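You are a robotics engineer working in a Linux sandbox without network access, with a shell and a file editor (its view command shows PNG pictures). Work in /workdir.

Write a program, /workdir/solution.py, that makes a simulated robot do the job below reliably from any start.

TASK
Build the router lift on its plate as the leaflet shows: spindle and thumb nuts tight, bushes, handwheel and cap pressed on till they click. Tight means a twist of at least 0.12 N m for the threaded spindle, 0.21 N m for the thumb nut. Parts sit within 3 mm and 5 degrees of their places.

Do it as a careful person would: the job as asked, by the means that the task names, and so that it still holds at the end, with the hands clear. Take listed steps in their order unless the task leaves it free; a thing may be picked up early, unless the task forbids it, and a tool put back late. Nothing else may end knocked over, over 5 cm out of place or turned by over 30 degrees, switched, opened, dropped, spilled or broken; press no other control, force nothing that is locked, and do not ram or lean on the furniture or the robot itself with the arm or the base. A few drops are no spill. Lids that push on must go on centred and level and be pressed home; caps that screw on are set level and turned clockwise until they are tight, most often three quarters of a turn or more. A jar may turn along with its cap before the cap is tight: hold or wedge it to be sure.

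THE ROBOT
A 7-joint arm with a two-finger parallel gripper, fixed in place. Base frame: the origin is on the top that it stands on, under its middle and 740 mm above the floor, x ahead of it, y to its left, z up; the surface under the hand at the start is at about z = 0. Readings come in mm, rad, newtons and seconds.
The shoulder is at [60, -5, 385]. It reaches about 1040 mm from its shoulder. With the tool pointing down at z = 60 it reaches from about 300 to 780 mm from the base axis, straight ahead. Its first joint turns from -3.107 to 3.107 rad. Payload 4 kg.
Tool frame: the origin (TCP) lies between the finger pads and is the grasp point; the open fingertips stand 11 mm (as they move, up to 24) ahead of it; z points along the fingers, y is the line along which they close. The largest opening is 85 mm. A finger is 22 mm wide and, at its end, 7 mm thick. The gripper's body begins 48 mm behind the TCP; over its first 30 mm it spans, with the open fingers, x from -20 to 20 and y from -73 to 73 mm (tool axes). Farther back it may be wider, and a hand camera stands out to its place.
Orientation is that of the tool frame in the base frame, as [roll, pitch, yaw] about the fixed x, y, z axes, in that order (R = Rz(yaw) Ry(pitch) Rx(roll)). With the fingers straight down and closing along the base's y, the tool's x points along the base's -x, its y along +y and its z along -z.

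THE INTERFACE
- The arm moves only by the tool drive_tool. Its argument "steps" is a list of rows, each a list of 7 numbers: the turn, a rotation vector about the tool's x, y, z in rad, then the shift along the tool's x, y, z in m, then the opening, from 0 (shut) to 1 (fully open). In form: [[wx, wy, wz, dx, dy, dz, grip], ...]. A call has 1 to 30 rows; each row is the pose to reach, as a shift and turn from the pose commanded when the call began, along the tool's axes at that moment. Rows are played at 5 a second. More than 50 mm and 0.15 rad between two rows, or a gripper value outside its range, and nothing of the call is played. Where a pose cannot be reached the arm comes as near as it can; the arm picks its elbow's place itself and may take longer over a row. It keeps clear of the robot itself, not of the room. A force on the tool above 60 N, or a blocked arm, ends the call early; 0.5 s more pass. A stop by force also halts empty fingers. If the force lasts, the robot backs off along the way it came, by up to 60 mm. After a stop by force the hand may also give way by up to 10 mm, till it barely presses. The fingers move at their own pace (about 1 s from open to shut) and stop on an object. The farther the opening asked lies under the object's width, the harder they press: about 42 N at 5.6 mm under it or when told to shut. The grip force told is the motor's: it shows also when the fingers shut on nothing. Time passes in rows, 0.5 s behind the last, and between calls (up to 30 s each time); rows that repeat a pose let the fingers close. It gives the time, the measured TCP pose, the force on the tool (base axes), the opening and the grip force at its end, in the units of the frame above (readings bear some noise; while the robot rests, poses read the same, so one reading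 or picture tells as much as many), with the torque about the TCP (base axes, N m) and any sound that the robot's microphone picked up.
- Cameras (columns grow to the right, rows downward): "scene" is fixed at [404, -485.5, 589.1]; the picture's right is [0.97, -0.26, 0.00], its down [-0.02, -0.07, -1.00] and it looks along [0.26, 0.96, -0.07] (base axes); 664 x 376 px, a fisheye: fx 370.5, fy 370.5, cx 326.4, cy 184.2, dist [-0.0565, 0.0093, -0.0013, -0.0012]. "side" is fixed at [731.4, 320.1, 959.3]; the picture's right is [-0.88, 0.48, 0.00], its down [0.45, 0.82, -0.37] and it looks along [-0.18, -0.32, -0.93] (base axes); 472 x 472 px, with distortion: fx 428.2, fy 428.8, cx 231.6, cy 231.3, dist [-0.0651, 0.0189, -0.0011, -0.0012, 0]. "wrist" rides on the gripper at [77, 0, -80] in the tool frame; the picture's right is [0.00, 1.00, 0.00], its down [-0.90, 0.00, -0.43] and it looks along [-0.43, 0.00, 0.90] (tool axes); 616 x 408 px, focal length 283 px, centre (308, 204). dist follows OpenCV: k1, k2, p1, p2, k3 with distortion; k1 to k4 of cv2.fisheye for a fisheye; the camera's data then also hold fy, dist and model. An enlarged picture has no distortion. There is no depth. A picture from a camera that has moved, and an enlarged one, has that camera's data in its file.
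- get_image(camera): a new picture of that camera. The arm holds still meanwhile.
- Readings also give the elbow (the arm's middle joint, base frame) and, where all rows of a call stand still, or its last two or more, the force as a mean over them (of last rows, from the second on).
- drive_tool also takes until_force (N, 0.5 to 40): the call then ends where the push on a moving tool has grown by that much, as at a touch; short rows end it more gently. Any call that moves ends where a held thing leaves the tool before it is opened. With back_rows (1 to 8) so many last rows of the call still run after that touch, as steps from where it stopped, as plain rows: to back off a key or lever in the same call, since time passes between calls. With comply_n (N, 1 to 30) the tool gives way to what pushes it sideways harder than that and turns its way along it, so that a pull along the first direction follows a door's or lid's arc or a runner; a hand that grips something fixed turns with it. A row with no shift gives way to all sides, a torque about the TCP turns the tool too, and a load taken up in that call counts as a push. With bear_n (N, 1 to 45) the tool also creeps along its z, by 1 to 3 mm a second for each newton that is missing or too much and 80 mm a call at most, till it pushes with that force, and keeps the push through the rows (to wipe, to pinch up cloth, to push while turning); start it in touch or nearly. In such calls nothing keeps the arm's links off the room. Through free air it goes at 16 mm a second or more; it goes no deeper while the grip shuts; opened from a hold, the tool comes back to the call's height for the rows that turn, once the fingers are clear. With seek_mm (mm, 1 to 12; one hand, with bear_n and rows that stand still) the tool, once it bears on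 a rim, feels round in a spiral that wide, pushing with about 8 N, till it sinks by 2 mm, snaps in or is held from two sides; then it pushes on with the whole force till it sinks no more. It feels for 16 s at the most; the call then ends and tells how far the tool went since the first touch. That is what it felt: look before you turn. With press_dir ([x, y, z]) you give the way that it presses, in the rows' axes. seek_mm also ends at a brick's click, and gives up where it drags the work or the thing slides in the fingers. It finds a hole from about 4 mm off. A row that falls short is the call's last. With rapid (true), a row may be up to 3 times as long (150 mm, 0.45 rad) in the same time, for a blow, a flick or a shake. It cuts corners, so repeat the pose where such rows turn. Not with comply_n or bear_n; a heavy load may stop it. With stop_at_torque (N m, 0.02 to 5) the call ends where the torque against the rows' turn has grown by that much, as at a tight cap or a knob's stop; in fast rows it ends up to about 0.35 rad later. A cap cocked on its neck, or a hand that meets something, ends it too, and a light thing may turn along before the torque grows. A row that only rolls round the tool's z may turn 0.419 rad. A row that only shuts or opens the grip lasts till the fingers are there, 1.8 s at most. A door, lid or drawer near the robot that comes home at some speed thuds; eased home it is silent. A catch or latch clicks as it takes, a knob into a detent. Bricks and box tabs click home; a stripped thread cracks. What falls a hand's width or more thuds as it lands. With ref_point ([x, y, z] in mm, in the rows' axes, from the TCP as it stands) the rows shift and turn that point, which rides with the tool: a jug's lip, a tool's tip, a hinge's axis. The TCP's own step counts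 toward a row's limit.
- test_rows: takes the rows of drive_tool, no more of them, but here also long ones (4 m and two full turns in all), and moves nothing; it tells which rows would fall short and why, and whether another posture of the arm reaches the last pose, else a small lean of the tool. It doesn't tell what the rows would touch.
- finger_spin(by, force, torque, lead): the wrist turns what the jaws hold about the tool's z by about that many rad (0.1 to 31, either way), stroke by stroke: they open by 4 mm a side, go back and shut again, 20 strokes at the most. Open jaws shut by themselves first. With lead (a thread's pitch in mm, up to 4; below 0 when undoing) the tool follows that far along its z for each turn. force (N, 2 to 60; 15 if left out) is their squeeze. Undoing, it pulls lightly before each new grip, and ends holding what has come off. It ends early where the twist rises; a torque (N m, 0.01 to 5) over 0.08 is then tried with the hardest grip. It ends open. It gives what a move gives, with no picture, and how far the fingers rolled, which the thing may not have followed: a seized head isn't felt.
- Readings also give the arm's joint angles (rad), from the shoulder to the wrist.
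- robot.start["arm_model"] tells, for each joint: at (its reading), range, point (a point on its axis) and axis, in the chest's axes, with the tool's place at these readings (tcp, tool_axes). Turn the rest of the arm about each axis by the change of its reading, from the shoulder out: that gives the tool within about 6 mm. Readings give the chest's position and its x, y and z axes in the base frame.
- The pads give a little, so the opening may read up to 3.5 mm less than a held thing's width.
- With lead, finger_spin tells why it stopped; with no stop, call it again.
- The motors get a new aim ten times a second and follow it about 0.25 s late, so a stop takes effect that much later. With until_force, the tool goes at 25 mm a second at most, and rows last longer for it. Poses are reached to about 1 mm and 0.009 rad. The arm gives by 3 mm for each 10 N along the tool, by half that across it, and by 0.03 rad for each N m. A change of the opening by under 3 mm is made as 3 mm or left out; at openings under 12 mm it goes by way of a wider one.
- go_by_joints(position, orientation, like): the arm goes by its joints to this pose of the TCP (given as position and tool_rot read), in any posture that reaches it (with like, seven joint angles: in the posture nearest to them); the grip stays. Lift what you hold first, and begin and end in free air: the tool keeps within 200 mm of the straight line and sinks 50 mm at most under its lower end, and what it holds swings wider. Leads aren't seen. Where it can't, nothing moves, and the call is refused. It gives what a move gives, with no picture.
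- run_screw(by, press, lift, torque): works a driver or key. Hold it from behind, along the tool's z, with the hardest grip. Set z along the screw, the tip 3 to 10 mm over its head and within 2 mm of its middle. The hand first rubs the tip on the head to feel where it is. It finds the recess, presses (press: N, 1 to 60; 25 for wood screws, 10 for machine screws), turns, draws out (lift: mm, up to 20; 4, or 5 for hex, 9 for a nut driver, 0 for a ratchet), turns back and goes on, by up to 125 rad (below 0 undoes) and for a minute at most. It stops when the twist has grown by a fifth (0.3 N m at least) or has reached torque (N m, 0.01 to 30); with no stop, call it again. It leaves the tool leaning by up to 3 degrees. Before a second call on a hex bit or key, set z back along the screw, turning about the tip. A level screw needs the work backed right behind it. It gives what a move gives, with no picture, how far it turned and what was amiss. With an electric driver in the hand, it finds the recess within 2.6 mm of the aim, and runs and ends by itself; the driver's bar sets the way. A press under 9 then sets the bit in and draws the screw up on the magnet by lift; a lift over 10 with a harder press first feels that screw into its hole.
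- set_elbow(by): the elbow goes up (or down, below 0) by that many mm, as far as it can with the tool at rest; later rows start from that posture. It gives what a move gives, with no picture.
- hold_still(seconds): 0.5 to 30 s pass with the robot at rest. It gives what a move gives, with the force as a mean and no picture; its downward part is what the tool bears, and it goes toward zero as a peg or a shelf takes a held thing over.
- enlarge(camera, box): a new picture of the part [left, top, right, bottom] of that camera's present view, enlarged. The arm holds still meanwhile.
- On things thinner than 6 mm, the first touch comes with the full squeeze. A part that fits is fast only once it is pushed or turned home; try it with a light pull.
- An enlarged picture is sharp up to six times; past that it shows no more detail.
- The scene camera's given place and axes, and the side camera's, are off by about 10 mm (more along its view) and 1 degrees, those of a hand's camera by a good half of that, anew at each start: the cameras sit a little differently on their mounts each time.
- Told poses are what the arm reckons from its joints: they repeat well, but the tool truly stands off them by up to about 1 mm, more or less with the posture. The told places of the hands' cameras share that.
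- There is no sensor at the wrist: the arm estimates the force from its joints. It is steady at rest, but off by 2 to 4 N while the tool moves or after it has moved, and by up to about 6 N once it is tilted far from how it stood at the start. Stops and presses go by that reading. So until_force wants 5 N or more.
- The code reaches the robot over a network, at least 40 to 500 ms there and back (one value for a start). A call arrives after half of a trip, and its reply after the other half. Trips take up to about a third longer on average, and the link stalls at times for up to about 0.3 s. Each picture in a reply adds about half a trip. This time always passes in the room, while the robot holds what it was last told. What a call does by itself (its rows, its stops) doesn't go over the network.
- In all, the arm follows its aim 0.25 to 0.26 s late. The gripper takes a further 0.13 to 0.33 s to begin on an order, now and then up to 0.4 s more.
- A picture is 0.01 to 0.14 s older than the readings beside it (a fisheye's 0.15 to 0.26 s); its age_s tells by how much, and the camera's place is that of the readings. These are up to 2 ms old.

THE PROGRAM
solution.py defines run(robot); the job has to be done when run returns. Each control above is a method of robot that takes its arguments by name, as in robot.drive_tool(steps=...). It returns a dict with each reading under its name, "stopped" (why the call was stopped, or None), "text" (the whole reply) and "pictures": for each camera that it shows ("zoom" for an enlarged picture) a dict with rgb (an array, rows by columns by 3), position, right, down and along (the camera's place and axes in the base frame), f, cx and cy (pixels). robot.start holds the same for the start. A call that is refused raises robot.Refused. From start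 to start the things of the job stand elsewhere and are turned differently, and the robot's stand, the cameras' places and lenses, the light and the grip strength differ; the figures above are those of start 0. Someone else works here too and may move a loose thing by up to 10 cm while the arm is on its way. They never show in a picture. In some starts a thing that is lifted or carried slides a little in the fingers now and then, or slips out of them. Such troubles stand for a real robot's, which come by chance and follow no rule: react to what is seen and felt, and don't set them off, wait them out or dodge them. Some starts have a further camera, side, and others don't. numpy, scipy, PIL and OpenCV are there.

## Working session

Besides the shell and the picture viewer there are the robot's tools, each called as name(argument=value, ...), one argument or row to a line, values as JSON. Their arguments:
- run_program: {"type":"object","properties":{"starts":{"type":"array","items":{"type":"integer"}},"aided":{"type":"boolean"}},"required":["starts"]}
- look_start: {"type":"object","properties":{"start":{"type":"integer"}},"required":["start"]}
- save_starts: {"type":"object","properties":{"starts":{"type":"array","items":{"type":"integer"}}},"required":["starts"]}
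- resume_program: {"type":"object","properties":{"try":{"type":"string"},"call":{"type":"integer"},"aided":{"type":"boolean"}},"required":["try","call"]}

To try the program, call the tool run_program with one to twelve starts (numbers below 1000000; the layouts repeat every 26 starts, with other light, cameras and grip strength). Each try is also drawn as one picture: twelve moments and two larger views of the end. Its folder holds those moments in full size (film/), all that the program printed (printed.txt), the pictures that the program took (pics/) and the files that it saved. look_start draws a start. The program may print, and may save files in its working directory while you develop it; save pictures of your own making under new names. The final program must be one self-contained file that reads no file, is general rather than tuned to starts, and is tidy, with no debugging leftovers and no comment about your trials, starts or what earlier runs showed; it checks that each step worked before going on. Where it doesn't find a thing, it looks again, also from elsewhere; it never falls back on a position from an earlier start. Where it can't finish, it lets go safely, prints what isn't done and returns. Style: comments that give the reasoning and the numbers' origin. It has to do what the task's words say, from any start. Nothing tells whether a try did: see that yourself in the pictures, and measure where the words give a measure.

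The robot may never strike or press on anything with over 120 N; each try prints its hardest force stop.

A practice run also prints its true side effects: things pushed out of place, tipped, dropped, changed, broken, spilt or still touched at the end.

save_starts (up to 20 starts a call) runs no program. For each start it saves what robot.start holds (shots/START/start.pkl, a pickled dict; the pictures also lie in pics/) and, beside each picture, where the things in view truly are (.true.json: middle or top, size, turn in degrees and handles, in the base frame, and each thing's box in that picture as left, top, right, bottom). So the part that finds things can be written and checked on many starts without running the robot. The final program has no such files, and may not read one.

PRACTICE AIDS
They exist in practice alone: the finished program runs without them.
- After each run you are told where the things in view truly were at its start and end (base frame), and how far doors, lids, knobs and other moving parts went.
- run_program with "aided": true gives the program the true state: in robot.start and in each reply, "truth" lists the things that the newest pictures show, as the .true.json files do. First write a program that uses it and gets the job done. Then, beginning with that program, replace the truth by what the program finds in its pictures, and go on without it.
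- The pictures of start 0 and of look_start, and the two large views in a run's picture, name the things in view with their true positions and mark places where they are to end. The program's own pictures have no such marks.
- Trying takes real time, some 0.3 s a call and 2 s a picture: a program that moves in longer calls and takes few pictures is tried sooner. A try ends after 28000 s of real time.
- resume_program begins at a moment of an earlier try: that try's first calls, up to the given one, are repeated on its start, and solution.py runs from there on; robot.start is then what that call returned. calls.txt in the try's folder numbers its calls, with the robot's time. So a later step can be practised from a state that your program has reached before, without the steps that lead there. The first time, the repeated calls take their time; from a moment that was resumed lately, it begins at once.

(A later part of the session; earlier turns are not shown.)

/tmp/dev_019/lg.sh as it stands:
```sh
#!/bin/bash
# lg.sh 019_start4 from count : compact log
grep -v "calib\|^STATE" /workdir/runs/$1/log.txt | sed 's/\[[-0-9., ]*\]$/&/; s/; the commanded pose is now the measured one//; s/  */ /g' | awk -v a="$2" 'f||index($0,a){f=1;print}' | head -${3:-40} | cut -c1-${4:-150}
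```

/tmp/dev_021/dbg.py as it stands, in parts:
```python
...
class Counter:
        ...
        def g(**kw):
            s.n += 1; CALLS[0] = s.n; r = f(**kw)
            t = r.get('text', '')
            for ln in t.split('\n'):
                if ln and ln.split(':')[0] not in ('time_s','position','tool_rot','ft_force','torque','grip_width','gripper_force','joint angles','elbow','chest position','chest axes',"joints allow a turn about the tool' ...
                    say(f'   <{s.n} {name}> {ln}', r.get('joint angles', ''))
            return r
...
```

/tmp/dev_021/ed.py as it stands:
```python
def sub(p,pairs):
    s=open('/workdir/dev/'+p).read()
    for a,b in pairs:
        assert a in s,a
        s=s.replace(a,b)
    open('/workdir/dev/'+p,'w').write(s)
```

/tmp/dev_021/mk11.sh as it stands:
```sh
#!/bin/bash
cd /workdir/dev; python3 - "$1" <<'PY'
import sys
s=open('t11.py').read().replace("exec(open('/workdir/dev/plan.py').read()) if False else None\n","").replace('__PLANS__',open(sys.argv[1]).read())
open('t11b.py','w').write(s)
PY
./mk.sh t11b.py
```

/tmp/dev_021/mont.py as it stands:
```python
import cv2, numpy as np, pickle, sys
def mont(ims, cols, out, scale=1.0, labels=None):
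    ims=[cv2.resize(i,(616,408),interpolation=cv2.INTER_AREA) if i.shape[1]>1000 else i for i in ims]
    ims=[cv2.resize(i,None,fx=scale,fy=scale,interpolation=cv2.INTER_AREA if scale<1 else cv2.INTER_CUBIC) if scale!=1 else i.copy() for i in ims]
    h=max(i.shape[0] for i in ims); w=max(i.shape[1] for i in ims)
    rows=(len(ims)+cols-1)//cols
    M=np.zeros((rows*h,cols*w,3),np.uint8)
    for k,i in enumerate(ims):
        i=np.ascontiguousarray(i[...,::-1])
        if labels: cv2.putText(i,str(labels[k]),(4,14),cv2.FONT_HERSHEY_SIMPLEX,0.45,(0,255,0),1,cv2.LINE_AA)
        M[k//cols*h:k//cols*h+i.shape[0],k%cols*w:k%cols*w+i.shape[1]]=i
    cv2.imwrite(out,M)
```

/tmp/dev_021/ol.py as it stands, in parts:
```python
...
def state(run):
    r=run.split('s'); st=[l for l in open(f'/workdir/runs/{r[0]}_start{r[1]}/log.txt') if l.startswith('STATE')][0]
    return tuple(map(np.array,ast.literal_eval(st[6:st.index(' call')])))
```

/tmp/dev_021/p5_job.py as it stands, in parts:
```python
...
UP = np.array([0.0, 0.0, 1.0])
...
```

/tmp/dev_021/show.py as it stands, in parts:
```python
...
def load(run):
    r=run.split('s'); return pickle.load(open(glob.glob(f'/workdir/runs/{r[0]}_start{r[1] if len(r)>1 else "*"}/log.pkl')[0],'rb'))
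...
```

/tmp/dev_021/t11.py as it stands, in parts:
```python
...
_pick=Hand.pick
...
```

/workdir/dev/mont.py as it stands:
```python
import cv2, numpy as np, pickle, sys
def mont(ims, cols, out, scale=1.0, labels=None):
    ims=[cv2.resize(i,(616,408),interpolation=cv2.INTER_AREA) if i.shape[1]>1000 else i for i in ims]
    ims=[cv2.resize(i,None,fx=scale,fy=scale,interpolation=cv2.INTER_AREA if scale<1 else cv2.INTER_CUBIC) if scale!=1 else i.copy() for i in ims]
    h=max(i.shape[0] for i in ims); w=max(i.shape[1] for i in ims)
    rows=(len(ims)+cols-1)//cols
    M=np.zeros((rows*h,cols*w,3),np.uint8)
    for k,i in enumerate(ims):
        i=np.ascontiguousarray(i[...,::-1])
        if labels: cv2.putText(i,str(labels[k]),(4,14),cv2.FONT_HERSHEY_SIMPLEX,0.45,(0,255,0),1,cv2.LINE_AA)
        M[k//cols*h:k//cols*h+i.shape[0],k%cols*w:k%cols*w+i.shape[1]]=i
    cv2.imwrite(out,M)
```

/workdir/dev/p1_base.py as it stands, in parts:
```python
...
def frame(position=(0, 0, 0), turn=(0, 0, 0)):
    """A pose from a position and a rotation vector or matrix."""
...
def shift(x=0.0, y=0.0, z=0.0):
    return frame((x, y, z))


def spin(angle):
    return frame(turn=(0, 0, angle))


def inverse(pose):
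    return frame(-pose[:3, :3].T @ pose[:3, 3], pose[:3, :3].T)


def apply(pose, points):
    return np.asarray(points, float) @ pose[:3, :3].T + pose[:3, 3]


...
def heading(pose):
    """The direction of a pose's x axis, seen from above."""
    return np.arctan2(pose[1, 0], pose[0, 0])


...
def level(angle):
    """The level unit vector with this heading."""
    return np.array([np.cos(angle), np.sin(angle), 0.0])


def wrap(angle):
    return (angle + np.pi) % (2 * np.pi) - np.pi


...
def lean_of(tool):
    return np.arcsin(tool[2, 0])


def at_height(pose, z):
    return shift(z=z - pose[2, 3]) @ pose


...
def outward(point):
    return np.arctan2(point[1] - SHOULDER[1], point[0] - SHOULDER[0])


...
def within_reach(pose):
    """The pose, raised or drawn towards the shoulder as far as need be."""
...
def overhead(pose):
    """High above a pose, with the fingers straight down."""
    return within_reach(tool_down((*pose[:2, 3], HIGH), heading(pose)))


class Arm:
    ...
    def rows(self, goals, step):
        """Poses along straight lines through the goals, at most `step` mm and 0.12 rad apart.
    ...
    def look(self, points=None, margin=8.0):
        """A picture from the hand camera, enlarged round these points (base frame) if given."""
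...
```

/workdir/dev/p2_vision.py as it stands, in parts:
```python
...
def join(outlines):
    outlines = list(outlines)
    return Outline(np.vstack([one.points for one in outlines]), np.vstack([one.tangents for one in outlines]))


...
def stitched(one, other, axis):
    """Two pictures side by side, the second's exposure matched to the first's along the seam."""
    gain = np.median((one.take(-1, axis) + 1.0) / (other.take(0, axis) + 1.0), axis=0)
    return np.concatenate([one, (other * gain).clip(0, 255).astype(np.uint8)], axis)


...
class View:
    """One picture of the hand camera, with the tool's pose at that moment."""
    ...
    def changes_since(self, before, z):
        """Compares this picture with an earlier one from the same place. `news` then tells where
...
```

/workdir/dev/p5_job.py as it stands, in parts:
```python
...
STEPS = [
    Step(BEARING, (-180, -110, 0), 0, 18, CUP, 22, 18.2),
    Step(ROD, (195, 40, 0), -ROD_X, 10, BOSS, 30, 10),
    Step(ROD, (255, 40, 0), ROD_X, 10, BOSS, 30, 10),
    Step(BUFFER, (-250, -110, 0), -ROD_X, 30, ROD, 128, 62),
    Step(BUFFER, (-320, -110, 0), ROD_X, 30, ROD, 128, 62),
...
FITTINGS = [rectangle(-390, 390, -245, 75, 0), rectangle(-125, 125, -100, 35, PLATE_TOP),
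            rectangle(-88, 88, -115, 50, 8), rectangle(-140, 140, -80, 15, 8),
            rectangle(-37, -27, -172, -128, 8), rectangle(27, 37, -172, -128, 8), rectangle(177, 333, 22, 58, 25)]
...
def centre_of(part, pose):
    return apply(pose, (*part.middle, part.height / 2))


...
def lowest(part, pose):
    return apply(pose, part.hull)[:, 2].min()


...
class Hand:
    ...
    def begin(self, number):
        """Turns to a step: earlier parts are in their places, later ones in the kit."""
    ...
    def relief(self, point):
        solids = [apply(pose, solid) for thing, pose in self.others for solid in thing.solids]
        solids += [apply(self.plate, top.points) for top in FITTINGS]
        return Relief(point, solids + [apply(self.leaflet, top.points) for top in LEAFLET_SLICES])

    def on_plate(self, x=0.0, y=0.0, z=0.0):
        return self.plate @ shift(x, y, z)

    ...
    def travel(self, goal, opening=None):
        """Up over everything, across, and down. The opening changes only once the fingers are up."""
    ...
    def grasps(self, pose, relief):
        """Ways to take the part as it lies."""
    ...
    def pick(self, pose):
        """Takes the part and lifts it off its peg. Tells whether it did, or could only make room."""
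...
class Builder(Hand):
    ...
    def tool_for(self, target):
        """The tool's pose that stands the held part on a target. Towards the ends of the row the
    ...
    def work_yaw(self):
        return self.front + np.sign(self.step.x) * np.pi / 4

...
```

```bash
cd /workdir/dev; cat p4_parts.py; cat dbg.py t11.py g8.py ol.py lg.sh show.py
```

```text
# ---------------------------------------------------------------- the parts


class Round:
    """A turned part. Its frame stands on the middle of its foot, with z up its axis.

    profile: the corners (radius, z) of its outside, from foot to top.
    bore: (radius, from z, to z) of its hole; marks: further rings that show on its faces.
    band: (from z, to z) of where the fingers take it. Their tips go no lower, as they would meet
    what it is set on, unless `deepest` tells how low they may go."""

    middle, lean, is_bar = (0, 0), 0.0, False

    def __init__(self, name, profile, band, bore=None, marks=(), either_way=False, deepest=None):
        self.name, self.band, self.bore, self.either_way = name, band, bore, either_way
        self.profile, self.deepest = np.array(profile, float), band[0] if deepest is None else deepest
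        self.radius, self.height = self.profile.max(0)
        self.width = 2 * self.radius_at(np.mean(band))
        self.mouth_radius = bore[0] if bore else self.radius
        rings = [corner for corner in profile if corner[0] > 0] + list(marks)
        if bore:
            rings += [(bore[0], z) for z in bore[1:]]
        self.rings = join(circle(*ring) for ring in rings)
        self.hull = self.rings.points
        self.solids = [self.hull]

    def radius_at(self, z):
        return np.interp(z, self.profile[:, 1], self.profile[:, 0], left=0, right=0)

    def seen_from(self, eye):
        """Its rings and flanks, as far as it doesn't hide them itself."""
        towards, distance = np.arctan2(eye[1], eye[0]), np.hypot(eye[0], eye[1])
        pieces = [self.rings]
        for (radius, low), (above, high) in zip(self.profile, self.profile[1:]):
            if radius == above < distance and high > low:
                for angle in towards + np.arccos(radius / distance) * np.array([-1, 1]):
                    spot = (radius * np.cos(angle), radius * np.sin(angle))
                    pieces.append(line((*spot, low), (*spot, high), 1.5))
        outline = join(pieces)
        rays = eye - outline.points
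        rays /= np.linalg.norm(rays, axis=1, keepdims=True)
        probes = outline.points[:, None] + rays[:, None] * np.geomspace(0.4, self.height + 2 * self.radius, 18)[:, None]
        out, z = np.hypot(probes[..., 0], probes[..., 1]), probes[..., 2]
        solid = out < self.radius_at(z) - 0.03
        if self.bore:
            solid &= (out > self.bore[0] + 0.03) | (z < self.bore[1]) | (z > self.bore[2])
        return outline.only(~solid.any(1))

    def attitudes(self):
        """Every way it may lie, tilt by tilt, so finely that its ends move 2.5 mm from one to the next."""
        size = np.hypot(self.radius, self.height / 2)
        for tilt in np.radians(np.arange(0, 91 if self.either_way else 181, 15)):
            count = max(1, int(2 * np.pi * np.sin(tilt) * size / 2.5))
            yield [spin(2 * np.pi * k / count) @ frame(turn=(0, tilt, 0)) for k in range(count)]


class Bar:
    """A flat part that is taken across its width, at `middle`. Its frame is the plate's when it
    is in place, lifted to its underside. `pieces` are convex outlines that cover its top."""

    is_bar = True

    def __init__(self, name, top, pieces, middle, width, band, either_way, lean=0.0):
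        self.name, self.top, self.middle, self.width, self.band = name, top, middle, width, band
        self.either_way, self.lean, self.height = either_way, lean, top.points[0, 2]
        self.deepest, self.mouth_radius = band[0], 11
        self.solids = [piece.points for piece in pieces]
        self.hull = np.vstack([top.points, top.points * (1, 1, 0)])
        self.radius = np.hypot(*top.points[:, :2].T).max()

    def seen_from(self, eye):
        return self.top

    def attitudes(self):
        yield [spin(angle) for angle in np.arange(0, np.pi if self.either_way else 2 * np.pi, 2.5 / self.radius)]


def barrel(radius, low, high, bevel=(0.6, 0.6)):
    """The corners of a cylinder whose edges are bevelled by (width, height)."""
    return [(radius - bevel[0], low), (radius, low + bevel[1]), (radius, high - bevel[1]), (radius - bevel[0], high)]


def carriage(z=22):
    ring, edge = circle(42.6, z, 0, -52), rectangle(-83, 83, -19, 26, z)
    sixths = np.arange(6) * np.pi / 3
    hexagons = [polygon(radius * np.c_[np.sin(sixths), np.cos(sixths)], z, 1.5) for radius in (11.1, 6.25)]
    top = join([circle(9.25, z, -ROD_X), circle(9.25, z, ROD_X), circle(32.35, z, 0, -52), *hexagons,
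                ring.only(ring.points[:, 1] < -21),
                edge.only((edge.points[:, 1] > -19) | (abs(edge.points[:, 0]) > 28))])
    return Bar("carriage", top, (ring, edge), (0, 2.3), 47.8, (11, 22), either_way=False, lean=0.15)


def bridge(z=10):
    holes = ((4.56, -STUD_X), (6.68, -ROD_X), (8.2, 0), (6.68, ROD_X), (4.56, STUD_X))
    top = join([rectangle(-120, 120, -16, 16, z)] + [circle(radius, z, x) for radius, x in holes])
    return Bar("bridge", top, (top,), (0, 0), 32, (2, 10), either_way=True)


BEARING = Round("thrust bearing", barrel(12.95, 0, 12), (5.5, 11.4), (4.48, 0, 12),
                [(radius, z) for radius in (6.97, 10.45) for z in (0, 12)], either_way=True)
ROD = Round("guide rod", barrel(5.99, 0, 118, (1.5, 2.5)), (96, 115), either_way=True)
BUFFER = Round("rubber buffer", barrel(19.92, 0, 8), (1, 7.4), (6.55, 0, 8), either_way=True)
BUSH = Round("bush", barrel(8.96, 0, 20)[:2] + [(8.96, 20)] + barrel(12.5, 20, 28), (20.6, 27.4), (6.3, 0, 28), deepest=18)
SPINDLE = Round("threaded spindle", [(2.8, 0), (3.98, 2), (3.98, 27.5), (5.97, 29.5), (5.97, 91), (3.98, 93),
                                     (3.98, 143), (2.8, 145)], (78, 90))
TUBE = Round("pillar tube", barrel(8.96, 0, 108), (86, 107), (4.55, 0, 108), either_way=True)
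COLLAR = Round("brass collar", barrel(7.97, 0, 10)[:2] + [(7.97, 10)] + barrel(11.95, 10, 18), (11.5, 17.4), (4.25, 0, 18))
WASHER = Round("pillar washer", barrel(10.95, 0, 3), (0.6, 2.4), (4.4, 0, 3), either_way=True, deepest=-2.5)
SCALE = Round("scale ring", barrel(19.95, 0, 9), (2, 8.4), (4.4, 0, 9), either_way=True)
NUT = Round("thumb nut", [(8.5, 0), (8.5, 4)] + barrel(14.65, 4, 14), (4, 13.4), (4.2, 0, 14))
WHEEL = Round("handwheel", [(10.7, 0), (10.7, 20)] + barrel(27.95, 20, 35), (21, 34.4), (9.3, 27, 35))
CAP = Round("hub cap", [(9, 0), (9, 4), (12.98, 4), (12.98, 13), (0, 16)], (5.5, 13))
CARRIAGE, BRIDGE = carriage(), bridge()
CUP = Round("cup", [(16.95, 10), (16.95, 21.4), (16.4, 22)], (10, 21), (13.3, 18, 22))
BOSS = Round("boss", [(19.92, 10), (19.92, 29.4), (19.35, 30)], (10, 29), (6.25, 10, 30))
STUD = Round("stud", [(3.95, 10), (3.95, 138.5), (3.05, 140)], (10, 138))


import pickle, time
np.set_printoptions(suppress=True, precision=3, linewidth=200)
LOG = []
CALLS = [0]
LOGF = None
def say(*a):
    global LOGF
    if LOGF is None: LOGF = open('log.txt', 'w')
    print(*a, file=LOGF, flush=True)
def note(tag, view=None, thing=None, pose=None, *values):
    k = len(LOG)
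    say(f"[{k}] c{CALLS[0]} {tag}", *[np.round(v, 3) if not isinstance(v, (str, bool, np.bool_, type(None))) else v for v in values])
    item = dict(tag=tag, values=values, pose=pose)
    if view is not None:
        item.update(jpg=cv2.imencode('.jpg', view.rgb, [cv2.IMWRITE_JPEG_QUALITY, 97, cv2.IMWRITE_JPEG_SAMPLING_FACTOR, cv2.IMWRITE_JPEG_SAMPLING_FACTOR_444])[1], tool=view.tool, camera=view.camera, focal=view.focal, centre=view.centre,
                    px=None if pose is None else view.project(apply(pose, view.outline_of(thing, pose).points)))
    LOG.append(item)
def dump():
    pickle.dump(LOG, open('log.pkl', 'wb'))
def INJECT(b): return np.zeros(2)
class Counter:
    def __init__(s, robot, n=0): s._r = robot; s.n = n; s.start = robot.start; s.Refused = robot.Refused
    def __getattr__(s, name):
        f = getattr(s._r, name)
        def g(**kw):
            s.n += 1; CALLS[0] = s.n; r = f(**kw)
            t = r.get('text', '')
            for ln in t.split('\n'):
                if ln and ln.split(':')[0] not in ('time_s','position','tool_rot','ft_force','torque','grip_width','gripper_force','joint angles','elbow','chest position','chest axes',"joints allow a turn about the tool's z of",'taken','mean force','truth') and 'times; it has' not in ln and 'mean force' not in ln and "on the row's line" not in ln:
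                    say(f'   <{s.n} {name}> {ln}', r.get('joint angles', ''))
            return r
        return g
def setup(robot, state=None):
    arm = Arm(robot)
    if state is None:
        arm.move(at_height(arm.pose, 430))
        plate = calibrate(arm, find_plate(arm))
    else:
        plate, arm.mount = map(np.array, state); arm.opening = arm.width
    say('STATE', (plate.round(6).tolist(), arm.mount.round(6).tolist()), 'call', robot.n)
    return arm, Builder(arm, plate)
def steps(robot, arm, b, ks):
    t0=time.time()
    try:
        for k in ks:
            say('STEP',k,STEPS[k].part.name,'call',robot.n,'t',arm.reply['time_s'],'real',round(time.time()-t0))
            b.install(k)
        arm.move(at_height(arm.aim,330)); note('end',arm.look())
        print('DONE')
    except Trouble as e: print('FAILED',k,STEPS[k].part.name,e)
    finally: dump()
import os,traceback
START=int(os.getcwd().split('start')[-1].split('_')[0]) if 'start' in os.getcwd() else -1
RNG=np.random.default_rng(START+1000)
PLAN={}
def plan(carry=(),lift=(),moved=()):
    PLAN.update({k:'carry' for k in carry}); PLAN.update({k:'lift' for k in lift}); PLAN.update({k:'moved' for k in moved})
exec(open('/workdir/dev/plan.py').read()) if False else None
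PLANS=__PLANS__
plan(**PLANS.get(START,{}))
_pick=Hand.pick
def pick(self,pose):
    _pick(self,pose)
    k=[i for i,s in enumerate(STEPS) if s is self.step][0]; b=self; arm=self.arm; step=self.step
    kind=PLAN.get(k)
    if kind=='lift':
        PLAN.pop(k)
        arm.move(shift(*RNG.normal(0,1.0,2),-RNG.uniform(0,20))@arm.aim); arm.set_opening(b.part.width+14)
    elif kind=='carry':
        PLAN.pop(k)
        mouth=b.on_plate(step.x,0,max(step.mouth,0))
        back = 0 if b.part.is_bar else b.part.radius + step.guide.mouth_radius + 3
        got=[]; arm.move=lambda *g,step=40: got.append(arm.rows(g,step))
        b.travel(b.tool_for(shift(*(20 * UP - back * level(b.work_yaw()))) @ mouth)); del arm.move
        rows=got[-1]; n=int(RNG.integers(1,len(rows)-2)); pre=max(0,n-10)
        if pre: arm.play(rows[:pre])
        st=[inverse(arm.aim)@p for p in rows[pre:n+3]]
        R=[[*turn_of(s).tolist(),*(s[:3,3]/1000).tolist(),0.0 if i+pre<n else min(1,(b.part.width+14)/85)] for i,s in enumerate(st)]
        arm.call('drive_tool',steps=R); arm.set_opening(b.part.width+14)
    else: return
    arm.dropped=True
    raise Trouble(f'forced {kind} drop at {apply(inverse(b.plate),arm.pose[:3,3]).round(0)}')
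Hand.pick=pick
def displace(b,k,now):
    # takes the part of step k and stands it up to 10 cm from its peg
    arm=b.arm; b.begin(k)
    b.others=[(s.part,b.on_plate(s.x,0,s.seat)) for s in STEPS[:now]]+[(s.part,b.on_plate(*s.kit)) for j,s in enumerate(STEPS) if j>=now and j!=k]
    b.obstacles=np.vstack([apply(p,t.hull[::3]) for t,p in b.others]+[apply(b.plate,FITTINGS)])
    _pick(b,b.sight(b.part,b.kit))
    for _ in range(3000):
        a,r=RNG.uniform(0,6.28),RNG.uniform(35,100); xy=np.array(b.step.kit[:2])+r*level(a)[:2]
        p=b.on_plate(*xy)
        if abs(xy[0])<365 and -225<xy[1]<60 and np.linalg.norm((b.obstacles-p[:3,3])[:,:2],axis=1).min()>b.part.radius+10: break
    g=shift(*(p-b.kit)[:3,3])@b.taken_at
    b.lower_and_release(within_reach(g)); say('DISPLACED',k,b.part.name,xy.round(0))
def run(robot):
    robot=Counter(robot)
    arm,b=setup(robot); t0=time.time(); bad=[]
    try:
        for k in range(20):
            say('STEP',k,STEPS[k].part.name,'call',robot.n,'t',arm.reply['time_s'],'real',round(time.time()-t0),PLAN.get(k,''))
            if PLAN.get(k)=='moved':
                PLAN.pop(k)
                try: displace(b,k,k)
                except Trouble as e: say('displace trouble',e); b.let_go()
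            n=robot.n
            try: b.install(k)
            except Trouble as e:
                say('FAILED',k,STEPS[k].part.name,e); bad.append((k,str(e)))
                if k in (0,1,2,5,8,9,10,11): break
            except Exception: 
                say(traceback.format_exc()); bad.append((k,'CRASH')); break
        arm.move(within_reach(at_height(arm.aim,330))); note('end',arm.look())
        print('DONE' if not bad else ('FAILED',bad))
    finally: dump()
exec(open('ol.py').read())
import time
class A: clicked=False
class H(Builder):
    def survey(self,x=0): return None
for org in ((470,-53),(541,18),(506,-88)):
    b=H(A(),frame((*org,20),(0,0,np.radians(135)))); out=[]
    for k in range(20):
        b.begin(k); w,g,p=max(b.grasps(b.kit),key=first); out.append(f"{k}:{w:.0f}/{np.degrees(wrap(heading(g)-outward(g[:,3]))):.0f}/{lean_of(g):.2f}/{clearance(g,b.part.width+14,b.obstacles[np.linalg.norm((b.obstacles - centre_of(b.part,p))[:, :2], axis=1) > b.part.width / 2 + 0.5]):.0f}")
    print(' '.join(out))
for k,xy,tilt,az in ((18,(265,-160),0.9,1),(18,(265,-160),0.9,4),(1,(150,-120),1.57,0.3),(9,(0,-215),1.57,0),(16,(200,-60),np.pi,0),(16,(0,-215),np.pi,0),(7,(0,-215),1.57,0),(8,(0,140),1.57,0),(19,(0,100),np.pi,0),(3,(-230,-93),0.3,2)):
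    t=time.time(); b.begin(k); p=b.on_plate(*xy)@spin(az)@frame(turn=(0,tilt,0)); p=shift(z=b.floor_under(p[:3,3])-lowest(b.part,p))@p
    o=sorted(b.grasps(p),key=first,reverse=True)
    print(b.part.name,xy,tilt,[f"{w:.0f} yaw{np.degrees(wrap(heading(g)-b.along)):.0f} lean{lean_of(g):.2f} u{upright_lean(inverse(g)@p):.2f} room{clearance(g,b.part.width+14,b.obstacles[np.linalg.norm((b.obstacles - centre_of(b.part,p))[:, :2], axis=1) > b.part.width / 2 + 0.5]):.0f}" for w,g,p in o[:3]],round(time.time()-t))
# offline helpers: load the program's parts
import glob,sys
for f in sorted(glob.glob('/workdir/dev/p[0-9]_*.py')): exec(open(f).read())
exec(open('/workdir/dev/dbg.py').read())
from show import load,img
from mont import mont
def view_of(l):
    v=View.__new__(View); v.rgb=cv2.imdecode(l['jpg'],1); v.tool=l['tool']; v.camera=l['camera']; v.focal=l['focal']; v.centre=l['centre']
    v.tones = blur(np.sqrt(v.rgb.astype(np.float32) + 4), 0.9); v.field, v.grain = edge_field(v.tones); v.news=np.ones(v.rgb.shape[:2],np.float32); return v
def over(l,v,thing,pose,g=0.6):
    l=dict(l); l['px']=v.project(apply(pose,v.outline_of(thing,pose).points)); return img(l,g=g)
PARTS={p.name:p for p in (BEARING,ROD,BUFFER,BUSH,SPINDLE,TUBE,COLLAR,WASHER,SCALE,NUT,WHEEL,CAP,CARRIAGE,BRIDGE,CUP,BOSS,STUD)}
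def old_pose(l,part):
    # pose from an old log's outline: the first 48 points are a ring on the top face
    P=l['outline'][0][:48]; c=P.mean(0); n=np.cross(P[0]-c,P[12]-c); n/=np.linalg.norm(n); x=(P[0]-c); x/=np.linalg.norm(x)
    h=14 if part is CAP else part.height
    return frame(c-n*h,np.c_[x,np.cross(n,x),n])
import ast
def state(run):
    r=run.split('s'); st=[l for l in open(f'/workdir/runs/{r[0]}_start{r[1]}/log.txt') if l.startswith('STATE')][0]
    return tuple(map(np.array,ast.literal_eval(st[6:st.index(' call')])))
#!/bin/bash
# lg.sh 019_start4 from count : compact log
grep -v "calib\|^STATE\|so far" /workdir/runs/$1/log.txt | sed 's/\[[-0-9., ]*\]$/&/; s/; the commanded pose is now the measured one//; s/  */ /g' | awk -v a="$2" 'f||index($0,a){f=1;print}' | head -${3:-40} | cut -c1-${4:-150}
import sys,glob,pickle,cv2,numpy as np
from mont import mont
def load(run):
    r=run.split('s'); return pickle.load(open(glob.glob(f'/workdir/runs/{r[0]}_start{r[1] if len(r)>1 else "*"}/log.pkl')[0],'rb'))
def img(l,over=True,g=0.75):
    im=cv2.imdecode(l['jpg'],1); im=(255*(im/255.)**g).astype(np.uint8)
    if over and l['px'] is not None:
        for x,y in l['px']:
            if abs(x)<5000 and abs(y)<5000: cv2.circle(im,(int(x*16),int(y*16)),14,(0,255,0),-1,cv2.LINE_AA,4)
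    return im
if __name__=='__main__':
    # show.py scale[n] run:list ...
    sc=float(sys.argv[1].rstrip('n')); ims=[];names=[]
    for arg in sys.argv[2:]:
        run,sel=arg.split(':'); L=load(run); ks=[]
        for a in sel.split(','):
            if a[0].isdigit():
                b=a.split('-'); ks+=list(range(int(b[0]),int(b[-1])+1))
            else: ks+=[k for k,l in enumerate(L) if a in l['tag']]
        for k in ks:
            if k<len(L) and 'jpg' in L[k]: ims.append(img(L[k],'n' not in sys.argv[1])); names.append(f"{run} {k} {L[k]['tag']}")
    mont(ims,min(len(ims),int(1850/(616*sc))),'/workdir/tmp/m.png',sc,names)
```

```bash
cd /workdir/dev; cat > g9.py <<'EOF'
exec(open('ol.py').read())
import time
def note(tag,*a):
    if tag in('drag','plan','grasps'): print('   ',tag,[np.round(x,2) for x in a[3:]])
class A: clicked=False
class H(Builder):
    def survey(self,x=0): return None
def leaflet_in(v,plate): return plate@shift(LF[0],LF[1],-20)@spin(np.radians(LF[2]))
LF=(0,105,0)
for org in ((470,-53),(541,18),(506,-88),(506,53)):
    b=H(A(),frame((*org,20),(0,0,np.radians(135)))); out=[]; t=time.time()
    for k in range(20):
        b.begin(k); rel=b.relief(b.kit[:3,3]); o=list(b.grasps(b.kit,rel)); free=[g for g in o if g.room>1]; g=max(free or o,key=first)
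        out.append(f"{k}:{g.room:.0f}/{np.degrees(wrap(heading(g.tool)-outward(g.tool[:,3]))):.0f}/{lean_of(g.tool):.2f}/+{g.opening-b.part.width:.0f}")
    print(' '.join(out),round(time.time()-t))
EOF
python3 g9.py
```

```text
0:16/0/-0.00/+14 1:24/0/-0.05/+14 2:10/0/-0.15/+14 3:15/0/-0.00/+14 4:17/0/0.10/+14 5:49/-20/0.15/+14 6:12/0/0.05/+14 7:13/0/0.25/+14 8:49/-0/-0.20/+14 9:18/0/-0.00/+14 10:49/0/-0.00/+14 11:5/-51/-0.00/+7 12:45/0/-0.00/+14 13:10/14/-0.00/+14 14:10/14/-0.00/+14 15:12/-29/-0.00/+14 16:17/0/-0.00/+14 17:17/0/-0.00/+14 18:49/0/-0.00/+14 19:49/0/-0.00/+14 9
0:16/0/-0.00/+14 1:23/0/-0.00/+14 2:10/14/-0.00/+14 3:17/0/0.10/+14 4:21/0/0.30/+14 5:49/-28/0.15/+14 6:13/0/0.25/+14 7:15/0/0.45/+14 8:49/-0/-0.00/+14 9:18/0/-0.00/+14 10:49/0/-0.00/+14 11:5/-57/-0.00/+7 12:42/0/0.05/+14 13:10/14/-0.00/+14 14:10/0/-0.00/+14 15:10/-29/-0.00/+14 16:17/0/-0.00/+14 17:17/0/-0.00/+14 18:49/0/-0.00/+14 19:49/0/-0.00/+14 8
0:16/0/-0.00/+14 1:25/0/-0.00/+14 2:10/0/-0.10/+14 3:15/0/0.05/+14 4:20/0/0.25/+14 5:49/-19/0.15/+14 6:14/0/0.20/+14 7:15/0/0.40/+14 8:49/0/-0.15/+14 9:18/0/-0.00/+14 10:49/0/-0.00/+14 11:5/-47/-0.00/+7 12:46/0/-0.00/+14 13:10/14/-0.00/+14 14:10/14/-0.00/+14 15:16/-29/-0.00/+14 16:17/0/-0.00/+14 17:17/0/-0.00/+14 18:49/0/-0.00/+14 19:49/0/-0.00/+14 8
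0:16/0/-0.00/+14 1:24/0/-0.00/+14 2:9/0/-0.00/+14 3:17/0/-0.00/+14 4:20/0/0.15/+14 5:49/-30/0.15/+14 6:14/0/0.15/+14 7:13/0/0.30/+14 8:49/0/-0.00/+14 9:19/0/-0.00/+14 10:49/0/-0.00/+14 11:5/-61/-0.00/+7 12:41/0/-0.00/+14 13:10/14/-0.00/+14 14:10/0/-0.00/+14 15:16/-43/-0.00/+14 16:17/0/-0.00/+14 17:17/0/-0.00/+14 18:49/0/-0.00/+14 19:49/0/-0.00/+14 8
```

```bash
cd /workdir/dev; cat > g10.py <<'EOF'
exec(open('ol.py').read())
import time
def note(tag,*a):
    if tag in('drag','plan','grasps'): print('   ',tag,[np.round(x,2) for x in a[3:]])
class Stop(Exception): pass
class A:
    clicked=False; reply={'ft_force':0}
    def feel(s,g,*a): s.pose=s.aim=g; return True
    def move(s,*a,**k): pass
class H(Builder):
    def survey(self,x=0): return None
    def come_down(self,ready,opening):
        self.arm.aim=self.arm.pose=ready
        print('    come down', apply(inverse(self.plate),ready[:3,3]).round(0),'yaw',np.degrees(wrap(heading(ready)-self.along)).round(),'lean',lean_of(ready).round(2),'open',opening)
        if opening: raise Stop
def leaflet_in(v,plate): return plate@shift(LF[0],LF[1],-20)@spin(np.radians(LF[2]))
cases=[(17,(168.4,-4.8),0,0,0,None),(15,(65.5,-61),0,0,10,None),(9,(9,101),1.571,0.2,-20,(-141,122,-1.4)),(8,(-56,120),1.571,0.0,-20,(75,143,0)),
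 (2,(102,56),1.571,0.5,0,None),(0,(-113,140),1.571,0.3,-20,(-13,151,-9.3)),(18,(265,-160),0.9,1,0,None),(16,(200,-60),np.pi,0,0,None),(7,(0,-215),1.571,0,0,None),(19,(0,95),np.pi,0,-20,None),
 (13,(150,-20),0,0,0,None),(13,(90,-60),0,0,10,None),(12,(-100,-60),1.571,1,10,None),(6,(-110,-80),1.571,2,10,None),(16,(-135,20),0,0,0,None),(3,(-100,-40),0,0,10,None)]
for k,xy,tilt,az,fl,lf in cases:
    LF=lf or (0,130,0)
    b=H(A(),frame((506,-53,20),(0,0,np.radians(135))))
    b.begin(k); p=spin(az)@frame(turn=(0,tilt,0)); p=b.on_plate(*xy)@shift(*-centre_of(b.part,p))@p; p=shift(z=b.board+fl-lowest(b.part,p))@p
    print(b.part.name,k,xy,tilt)
    for _ in range(3):
        t=time.time()
        try:
            b.pick(p); p=b.where; print('    ->',apply(inverse(b.plate),centre_of(b.part,p)).round(0),round(time.time()-t,1),'s')
        except Stop: print('    ok',round(time.time()-t,1),'s'); break
        except Trouble as e: print('    TROUBLE',e,round(time.time()-t,1),'s'); break
EOF
python3 g10.py
```

```text
thumb nut 17 (168.4, -4.8) 0
    grasps [np.int64(262), np.int64(15), np.float64(3.87)]
    plan [np.float64(2.88), np.float64(7.0), np.float64(-1.15), np.float64(-0.31), np.float64(9.99)]
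    come down [170.  -8.  60.] yaw -66.0 lean -0.31 open 36.3
    ok 1.8 s
scale ring 15 (65.5, -61) 0
    grasps [np.int64(372), np.int64(3), np.float64(3.87)]
    plan [np.float64(1.88), np.float64(14.0), np.float64(2.51), np.float64(0.79), np.float64(6.95)]
    come down [ 73. -66.  63.] yaw 144.0 lean 0.79 open 53.9
    ok 2.2 s
pillar tube 9 (9, 101) 1.571
    grasps [np.int64(28), np.int64(0), np.float64(-5.12)]
    come down [  9. 101.  32.] yaw -135.0 lean 0.0 open 0Traceback (most recent call last):
  File "/workdir/dev/g10.py", line 28, in <module>
    b.pick(p); p=b.where; print('    ->',apply(inverse(b.plate),centre_of(b.part,p)).round(0),round(time.time()-t,1),'s')
    ~~~~~~^^^
  File "<string>", line 531, in pick
  File "<string>", line 509, in drag
  File "/workdir/dev/g10.py", line 4, in note
    if tag in('drag','plan','grasps'): print('   ',tag,[np.round(x,2) for x in a[3:]])
                                                        ~~~~~~~~^^^^^
    return _wrapfunc(a, 'round', decimals=decimals, out=out)
    return _wrapit(obj, method, *args, **kwds)
    result = getattr(arr, method)(*args, **kwds)
numpy._core._exceptions._UFuncOutputCastingError: Cannot cast ufunc 'multiply' output from dtype('float64') to dtype('bool') with casting rule 'same_kind'
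```

```bash
cd /workdir/dev; sed -i 's/\[np.round(x,2) for x in a\[3:\]\]/[round(float(x),2) for x in a[3:]]/' g10.py; python3 g10.py
```

```text
thumb nut 17 (168.4, -4.8) 0
    grasps [262.0, 15.0, 3.87]
    plan [2.88, 7.0, -1.15, -0.31, 9.99]
    come down [170.  -8.  60.] yaw -66.0 lean -0.31 open 36.3
    ok 1.7 s
scale ring 15 (65.5, -61) 0
    grasps [372.0, 3.0, 3.87]
    plan [1.88, 14.0, 2.51, 0.79, 6.95]
    come down [ 73. -66.  63.] yaw 144.0 lean 0.79 open 53.9
    ok 2.3 s
pillar tube 9 (9, 101) 1.571
    grasps [28.0, 0.0, -5.12]
    come down [  9. 101.  32.] yaw -135.0 lean 0.0 open 0
    drag [1.0, -8.0, 45.0, 0.0, 0.0, 0.0]
    -> [ 54. 101. -11.] 0.7 s
    grasps [24.0, 1.0, 1.88]
    plan [1.88, 7.0, -2.94, 0.16, 16.16]
    come down [ 99. 110.  44.] yaw -169.0 lean 0.16 open 24.92
    ok 0.5 s
threaded spindle 8 (-56, 120) 1.571
    grasps [24.0, 17.0, 5.62]
    plan [5.62, 7.0, 3.14, 0.0, 11.18]
    come down [-44. 120.  36.] yaw 180.0 lean 0.0 open 18.939999999999998
    ok 0.4 s
guide rod 2 (102, 56) 1.571
    grasps [24.0, 10.0, 15.61]
    plan [11.61, 14.0, -2.64, 0.0, 11.2]
    come down [143.  78.  57.] yaw -151.0 lean 0.0 open 25.98
    ok 0.4 s
thrust bearing 0 (-113, 140) 1.571
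    grasps [40.0, 14.0, 7.38]
    plan [6.38, 7.0, -2.84, -0.31, 21.55]
    come down [-121.  138.   52.] yaw -163.0 lean -0.31 open 32.9
    ok 0.5 s
handwheel 18 (265, -160) 0.9
    grasps [28.0, 28.0, 49.38]
    plan [49.38, 14.0, -2.14, 0.63, 37.14]
    come down [ 275. -144.   95.] yaw -123.0 lean 0.63 open 69.9
    ok 0.3 s
thumb nut 16 (200, -60) 3.141592653589793
    grasps [300.0, 112.0, 21.38]
    plan [9.62, 14.0, 1.79, 0.95, 13.29]
    come down [203. -73.  57.] yaw 102.0 lean 0.95 open 43.3
    ok 1.7 s
bush 7 (0, -215) 1.571
    grasps [34.0, 34.0, 23.88]
    plan [11.62, 14.0, -3.14, 0.95, 24.16]
    come down [  30. -215.   68.] yaw -180.0 lean 0.95 open 39.0
    ok 0.4 s
hub cap 19 (0, 95) 3.141592653589793
    grasps [328.0, 0.0, -5.12]
    come down [ 3. 94. 29.] yaw -22.0 lean 0.3 open 0
    drag [1.0, -8.0, 165.0, -3.14, 0.3, 0.0]
    -> [-165.   95.  -15.] 2.5 s
    grasps [384.0, 16.0, 7.38]
    plan [7.38, 14.0, -1.55, 0.0, 12.27]
    come down [-165.   95.   37.] yaw -89.0 lean 0.0 open 39.96
    ok 2.0 s
pillar washer 13 (150, -20) 0
    grasps [292.0, 0.0, -6.87]
    come down [155. -29.  39.] yaw 90.0 lean 0.6 open 0
    drag [1.0, -8.0, 15.0, -0.39, 0.6, 0.0]
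    -> [164. -26.   2.] 2.1 s
    grasps [286.0, 4.0, 6.38]
    plan [5.62, 14.0, -0.38, -0.47, 2.29]
    come down [165. -26.  50.] yaw -22.0 lean -0.47 open 35.9
    ok 1.4 s
pillar washer 13 (90, -60) 0
    grasps [358.0, 46.0, 23.84]
    plan [14.38, 14.0, 2.3, 0.63, 2.27]
    come down [ 94. -64.  59.] yaw 132.0 lean 0.63 open 35.9
    ok 1.9 s
brass collar 12 (-100, -60) 1.571
    grasps [30.0, 6.0, 16.88]
    plan [14.61, 14.0, -2.14, -0.31, 20.58]
    come down [-100.  -60.   80.] yaw -123.0 lean -0.31 open 37.9
    ok 0.4 s
bush 6 (-110, -80) 1.571
    grasps [40.0, 26.0, 22.09]
    plan [16.12, 14.0, -1.14, 0.0, 18.0]
    come down [-114.  -71.   79.] yaw -65.0 lean 0.0 open 39.0
    ok 0.4 s
thumb nut 16 (-135, 20) 0
    grasps [380.0, 4.0, 2.88]
    plan [1.12, 14.0, 2.63, -0.31, 9.99]
    come down [-138.   22.   60.] yaw 151.0 lean -0.31 open 43.3
    ok 1.8 s
rubber buffer 3 (-100, -40) 0
    grasps [380.0, 51.0, 14.38]
    plan [14.38, 14.0, -2.03, -0.31, 6.98]
    come down [-100.  -40.   63.] yaw -116.0 lean -0.31 open 53.84
    ok 2.1 s
```

```bash
cd /workdir/dev; cat d3.py; python3 - <<'EOF'
from show import load
for r,ks in (('021s36',(34,41)),('021s32',(112,)),('021s34',(111,))):
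    L=load(r)
    for k in ks:
        print(r,k,[(j,L[j]['tag']) for j in range(max(0,k-9),k+2)])
EOF
ls /workdir/runs/021_start36/pics | head -20; ls /workdir/runs/021_start36/pics | wc -l
```

```text
exec(open('ol.py').read())
import time
ims=[]
for r in ('021s26','021s27','021s29','021s30','021s31','021s32','021s34','021s35','021s36','020s2','020s3','020s4','020s5','020s8','020s9','020s10'):
    try: L=load(r)
    except Exception: continue
    plate,_=state(r); S=[l for l in L if l['tag'] in('search','survey','after') and 'jpg' in l]
    if not S: continue
    out=[]
    for l in S[:3]:
        v=view_of(l); t=time.time(); p=leaflet_in(v,plate); q=inverse(plate)@p; out.append((*q[:2,3].round(0),round(np.degrees(heading(q)),1)))
    print(r,np.array(out).tolist(),round(time.time()-t,1)); ims.append(over(l,v,LEAFLET,p)[408:])
ims=[cv2.resize(i,(616,204),interpolation=cv2.INTER_AREA) for i in ims]
mont(ims,3,'/workdir/tmp/m.png')
021s36 34 [(25, 'seated guide rod'), (26, 'sight guide rod'), (27, 'sight guide rod'), (28, 'gripped'), (29, 'sight guide rod'), (30, 'search'), (31, 'above'), (32, 'beside'), (33, 'sight guide rod'), (34, 'search'), (35, 'above')]
021s36 41 [(32, 'beside'), (33, 'sight guide rod'), (34, 'search'), (35, 'above'), (36, 'beside'), (37, 'above'), (38, 'beside'), (39, 'sight guide rod'), (40, 'sight guide rod'), (41, 'search'), (42, 'above')]
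021s32 112 [(103, 'search'), (104, 'above'), (105, 'beside'), (106, 'sight pillar tube'), (107, 'sight pillar tube'), (108, 'search'), (109, 'above'), (110, 'beside'), (111, 'sight pillar tube'), (112, 'search'), (113, 'sight pillar tube')]
021s34 111 [(102, 'sight threaded spindle'), (103, 'search'), (104, 'above'), (105, 'beside'), (106, 'above'), (107, 'beside'), (108, 'above'), (109, 'beside'), (110, 'sight threaded spindle'), (111, 'search'), (112, 'above')]
000_scene.json
000_scene.png
000_side.json
000_side.png
000_wrist.json
000_wrist.png
001_wrist.json
001_wrist.png
005_wrist.json
005_wrist.png
007_zoom.json
007_zoom.png
010_zoom.json
010_zoom.png
012_zoom.json
012_zoom.png
014_zoom.json
014_zoom.png
017_zoom.json
017_zoom.png
150
```

```bash
cd /workdir/dev; ls /workdir/runs/021_start36/pics | grep png | tr '\n' ' '; cat /workdir/runs/021_start36/pics/007_zoom.json | head -c 900; echo; ./lg.sh 021_start36 "STEP 2 " 30 140
```

```text
000_scene.png 000_side.png 000_wrist.png 001_wrist.png 005_wrist.png 007_zoom.png 010_zoom.png 012_zoom.png 014_zoom.png 017_zoom.png 019_zoom.png 021_zoom.png 024_zoom.png 026_zoom.png 030_zoom.png 031_zoom.png 032_zoom.png 033_zoom.png 036_zoom.png 038_zoom.png 046_zoom.png 047_zoom.png 056_zoom.png 058_zoom.png 059_zoom.png 060_zoom.png 061_zoom.png 064_zoom.png 066_zoom.png 075_zoom.png 076_zoom.png 085_zoom.png 087_zoom.png 088_zoom.png 089_zoom.png 090_zoom.png 093_zoom.png 095_zoom.png 110_zoom.png 112_zoom.png 113_zoom.png 114_zoom.png 115_zoom.png 118_zoom.png 120_zoom.png 124_zoom.png 131_zoom.png 132_zoom.png 133_zoom.png 134_zoom.png 137_zoom.png 139_zoom.png 142_zoom.png 144_zoom.png 148_zoom.png 156_zoom.png 158_zoom.png 159_zoom.png 160_zoom.png 161_zoom.png 164_zoom.png 166_zoom.png 168_zoom.png 171_zoom.png 177_zoom.png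 179_zoom.png 180_zoom.png 181_zoom.png 182_zoom.png 184_zoom.png 187_zoom.png 189_zoom.png 191_zoom.png 194_zoom.png 196_zoom.png {"position": [632.2, -51.8, 382.3], "right": [-0.1034, -0.9946, -0.0008], "down": [-0.8977, 0.0929, 0.4306], "along": [-0.4282, 0.0452, -0.9025], "f": 775.1, "cx": 271.0, "cy": 366.9, "age_s": 0.019}
STEP 2 guide rod call 69 t 109.2 real 85 carry
[26] c76 sight guide rod 0.953 [-0.195 0.335 -0.001]
[27] c78 sight guide rod 0.883 [-0.115 0.16 0.472]
[28] c81 gripped 12.0 37.5 -0.0 22.0 -2.005
 <83 drive_tool> heard: thud [-0.504, 0.353, -0.782, 1.923, 0.293, 0.99, 0.55]
TROUBLE forced carry drop at [151. 25. 280.]
[29] c90 sight guide rod 0.344 [ 1.035 0.769 -0.009]
[30] c95 search 3 [46.85 46.211 42.84 ]
[31] c99 above [1.42 1.175 0.76 1.426 0.711 1.43 0.699 0.429 0.507]
[32] c99 beside 1.43 [101.787 56.239 7.066] 1.571
 <101 drive_tool> the forearm leant on something, up to 8 N [-0.946, 1.398, -0.71, 1.302, 0.108, 1.33, 2.316]
[33] c102 sight guide rod 0.38 [-0.087 0.074 0.214]
 <103 drive_tool> the forearm leant on something, up to 7 N [-0.939, 1.426, -0.7, 1.286, 0.119, 1.318, 2.327]
TROUBLE the fingers met something
[34] c111 search 3 [33.785 28.859 25.083]
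[35] c115 above [0.326 0.313 0.594 0.923 0.49 0.975 0.279 0.982 0.248]
[36] c115 beside 0.982 [237.223 51.128 40.706] 1.572
[37] c119 above [0.568 0.268 0.24 0.562 0.821 0.825 0.803]
[38] c119 beside 0.825 [267.584 69.482 -1.39 ] 1.567
[39] c122 sight guide rod 0.583 [-0.245 -0.572 2.835]
TROUBLE the fingers met something
[40] c129 sight guide rod 0.328 [ 0.888 0.767 -0.005]
[41] c134 search 3 [43.256 43.071 42.397]
[42] c138 above [0.686 0.859 0.518 1.033 0.813 0.898 0.97 0.618 0.396]
[43] c138 beside 1.033 [-64.683 128.778 -35.308] 1.594
[44] c142 above [0.167 0.409 0.318 1.132 0.75 1.121 1.122 0.407 0.169]
[45] c142 beside 1.132 [ 37.674 129.654 -15.57 ] 1.572
 <144 drive_tool> out of reach, approached as far as the arm can: row 7 (row 7: joint 6 at its end (1 is at the shoulder); short by 4.0 mm a
TROUBLE the arm stopped: out of reach
[46] c147 sight guide rod 0.359 [ 1.03 0.369 -0.007]
```

```bash
cd /workdir/dev; cat > d4.py <<'EOF'
exec(open('ol.py').read())
import json,time
from PIL import Image
def pic(run,n):
    p=f'/workdir/runs/{run}/pics/{n:03d}_zoom'; d=json.load(open(p+'.json')); d['rgb']=np.array(Image.open(p+'.png').convert('RGB')); return d
def surv(run,n,mount):
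    tiles=[pic(run,n+k) for k in range(4)]
    upper, lower = (stitched(left["rgb"], right["rgb"], 1) for left, right in (tiles[:2], tiles[2:]))
    return View({**tiles[0], "rgb": stitched(upper, lower, 0)}, mount)
plate,mount=state('021s36'); run='021_start36'
before=surv(run,58,mount); ims=[]
b4=surv(run,87,mount)
for n,bf in ((112,b4),(131,b4),(158,b4),(179,b4)):
    v=surv(run,n,mount); t=time.time(); px=v.changes_since(bf,plate[2,3]); print(n,len(px),time.time()-t)
    im=np.ascontiguousarray(v.rgb[...,::-1]); im[...,2]=np.maximum(im[...,2],(v.news*200).astype(np.uint8))
    for i,p in enumerate(px): cv2.putText(im,str(i),p,0,1,(0,255,0),2)
    ims.append(im)
mont(ims,2,'/workdir/tmp/m.png',0.7)
EOF
python3 d4.py
```

```text
112 9 0.24202799797058105
131 40 0.21738171577453613
158 40 0.16527986526489258
179 40 0.1712327003479004
```

View /workdir/tmp/m.png

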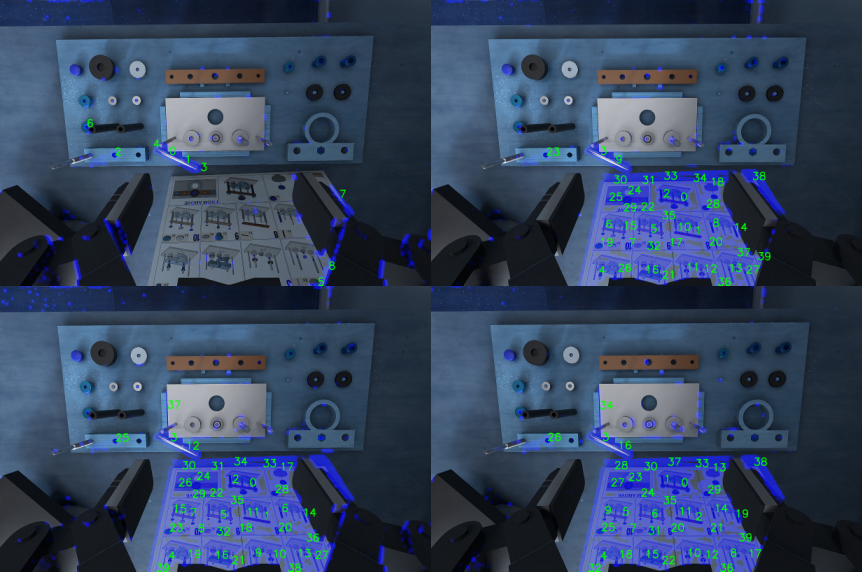

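```bash
cd /workdir/dev; cp -r /workdir/dev /tmp/dev_024; python3 - <<'EOF'
from ed import sub
sub('t11.py',[("    _pick(self,pose)\n","    if not _pick(self,pose): return False\n"),("    else: return\n","    else: return True\n"),
("    b.others=[(s.part,b.on_plate(s.x,0,s.seat)) for s in STEPS[:now]]+[(s.part,b.on_plate(*s.kit)) for j,s in enumerate(STEPS) if j>=now and j!=k]\n    b.obstacles=np.vstack([apply(p,t.hull[::3]) for t,p in b.others]+[apply(b.plate,FITTINGS)])\n",
 "    b.obstacles=np.vstack([apply(p,t.hull[::3]) for t,p in b.others]+[apply(b.plate,f.points) for f in FITTINGS[1:]])\n"),
("        arm.move(within_reach(at_height(arm.aim,330))); note('end',arm.look())\n","        with suppress(Trouble): arm.move(within_reach(at_height(arm.aim, max(arm.aim[2, 3], 260))), overhead(arm.aim))\n        note('end',arm.look())\n"),
("        got=[]; arm.move=lambda *g,step=40: got.append(arm.rows(g,step))\n        b.travel(b.tool_for(shift(*(20 * UP - back * level(b.work_yaw()))) @ mouth)); del arm.move\n",
 "        got=[]; arm.move=lambda *g,step=40: got.append(arm.rows(g,step)); arm.go_plainly=lambda g: None\n        b.travel(b.tool_for(shift(*(20 * UP - back * level(b.work_yaw()))) @ mouth)); del arm.move, arm.go_plainly\n"),
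("rows=got[-1];","rows=got[0];")])
sub('dbg.py',[("r.get('joint angles', ''))","r.get('joint angles', ''), r.get('position', ''))")])
EOF
cat > pl2.txt <<'EOF'
{26:dict(carry=(0,3,12,16,19),lift=(6,18)),
 27:dict(carry=(4,6,13,17,18),lift=(0,15)),
 28:dict(),
 29:dict(),
 30:dict(carry=(7,14,15),lift=(1,3,9,16)),
 31:dict(carry=(1,12,16),lift=(8,13,19),moved=(4,)),
 32:dict(carry=(9,15,19),lift=(4,5,11),moved=(12,)),
 34:dict(carry=(8,13,18),lift=(7,17),moved=(0,16)),
 35:dict(carry=(5,11,17),lift=(12,),moved=(6,19)),
 36:dict(carry=(2,10,14),lift=(18,),moved=(15,))}
EOF
./mk11.sh pl2.txt; cat t11b.py | sed -n 1,45p
```

```text
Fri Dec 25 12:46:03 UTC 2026
import os,traceback
START=int(os.getcwd().split('start')[-1].split('_')[0]) if 'start' in os.getcwd() else -1
RNG=np.random.default_rng(START+1000)
PLAN={}
def plan(carry=(),lift=(),moved=()):
    PLAN.update({k:'carry' for k in carry}); PLAN.update({k:'lift' for k in lift}); PLAN.update({k:'moved' for k in moved})
PLANS={26:dict(carry=(0,3,12,16,19),lift=(6,18)),
 27:dict(carry=(4,6,13,17,18),lift=(0,15)),
 28:dict(),
 29:dict(),
 30:dict(carry=(7,14,15),lift=(1,3,9,16)),
 31:dict(carry=(1,12,16),lift=(8,13,19),moved=(4,)),
 32:dict(carry=(9,15,19),lift=(4,5,11),moved=(12,)),
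 34:dict(carry=(8,13,18),lift=(7,17),moved=(0,16)),
 35:dict(carry=(5,11,17),lift=(12,),moved=(6,19)),
 36:dict(carry=(2,10,14),lift=(18,),moved=(15,))}

plan(**PLANS.get(START,{}))
_pick=Hand.pick
def pick(self,pose):
    if not _pick(self,pose): return False
    k=[i for i,s in enumerate(STEPS) if s is self.step][0]; b=self; arm=self.arm; step=self.step
    kind=PLAN.get(k)
    if kind=='lift':
        PLAN.pop(k)
        arm.move(shift(*RNG.normal(0,1.0,2),-RNG.uniform(0,20))@arm.aim); arm.set_opening(b.part.width+14)
    elif kind=='carry':
        PLAN.pop(k)
        mouth=b.on_plate(step.x,0,max(step.mouth,0))
        back = 0 if b.part.is_bar else b.part.radius + step.guide.mouth_radius + 3
        got=[]; arm.move=lambda *g,step=40: got.append(arm.rows(g,step)); arm.go_plainly=lambda g: None
        b.travel(b.tool_for(shift(*(20 * UP - back * level(b.work_yaw()))) @ mouth)); del arm.move, arm.go_plainly
        rows=got[0]; n=int(RNG.integers(1,len(rows)-2)); pre=max(0,n-10)
        if pre: arm.play(rows[:pre])
        st=[inverse(arm.aim)@p for p in rows[pre:n+3]]
        R=[[*turn_of(s).tolist(),*(s[:3,3]/1000).tolist(),0.0 if i+pre<n else min(1,(b.part.width+14)/85)] for i,s in enumerate(st)]
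        arm.call('drive_tool',steps=R); arm.set_opening(b.part.width+14)
    else: return True
    arm.dropped=True
    raise Trouble(f'forced {kind} drop at {apply(inverse(b.plate),arm.pose[:3,3]).round(0)}')
Hand.pick=pick
def displace(b,k,now):
    # takes the part of step k and stands it up to 10 cm from its peg
    arm=b.arm; b.begin(k)
    b.obstacles=np.vstack([apply(p,t.hull[::3]) for t,p in b.others]+[apply(b.plate,f.points) for f in FITTINGS[1:]])
```

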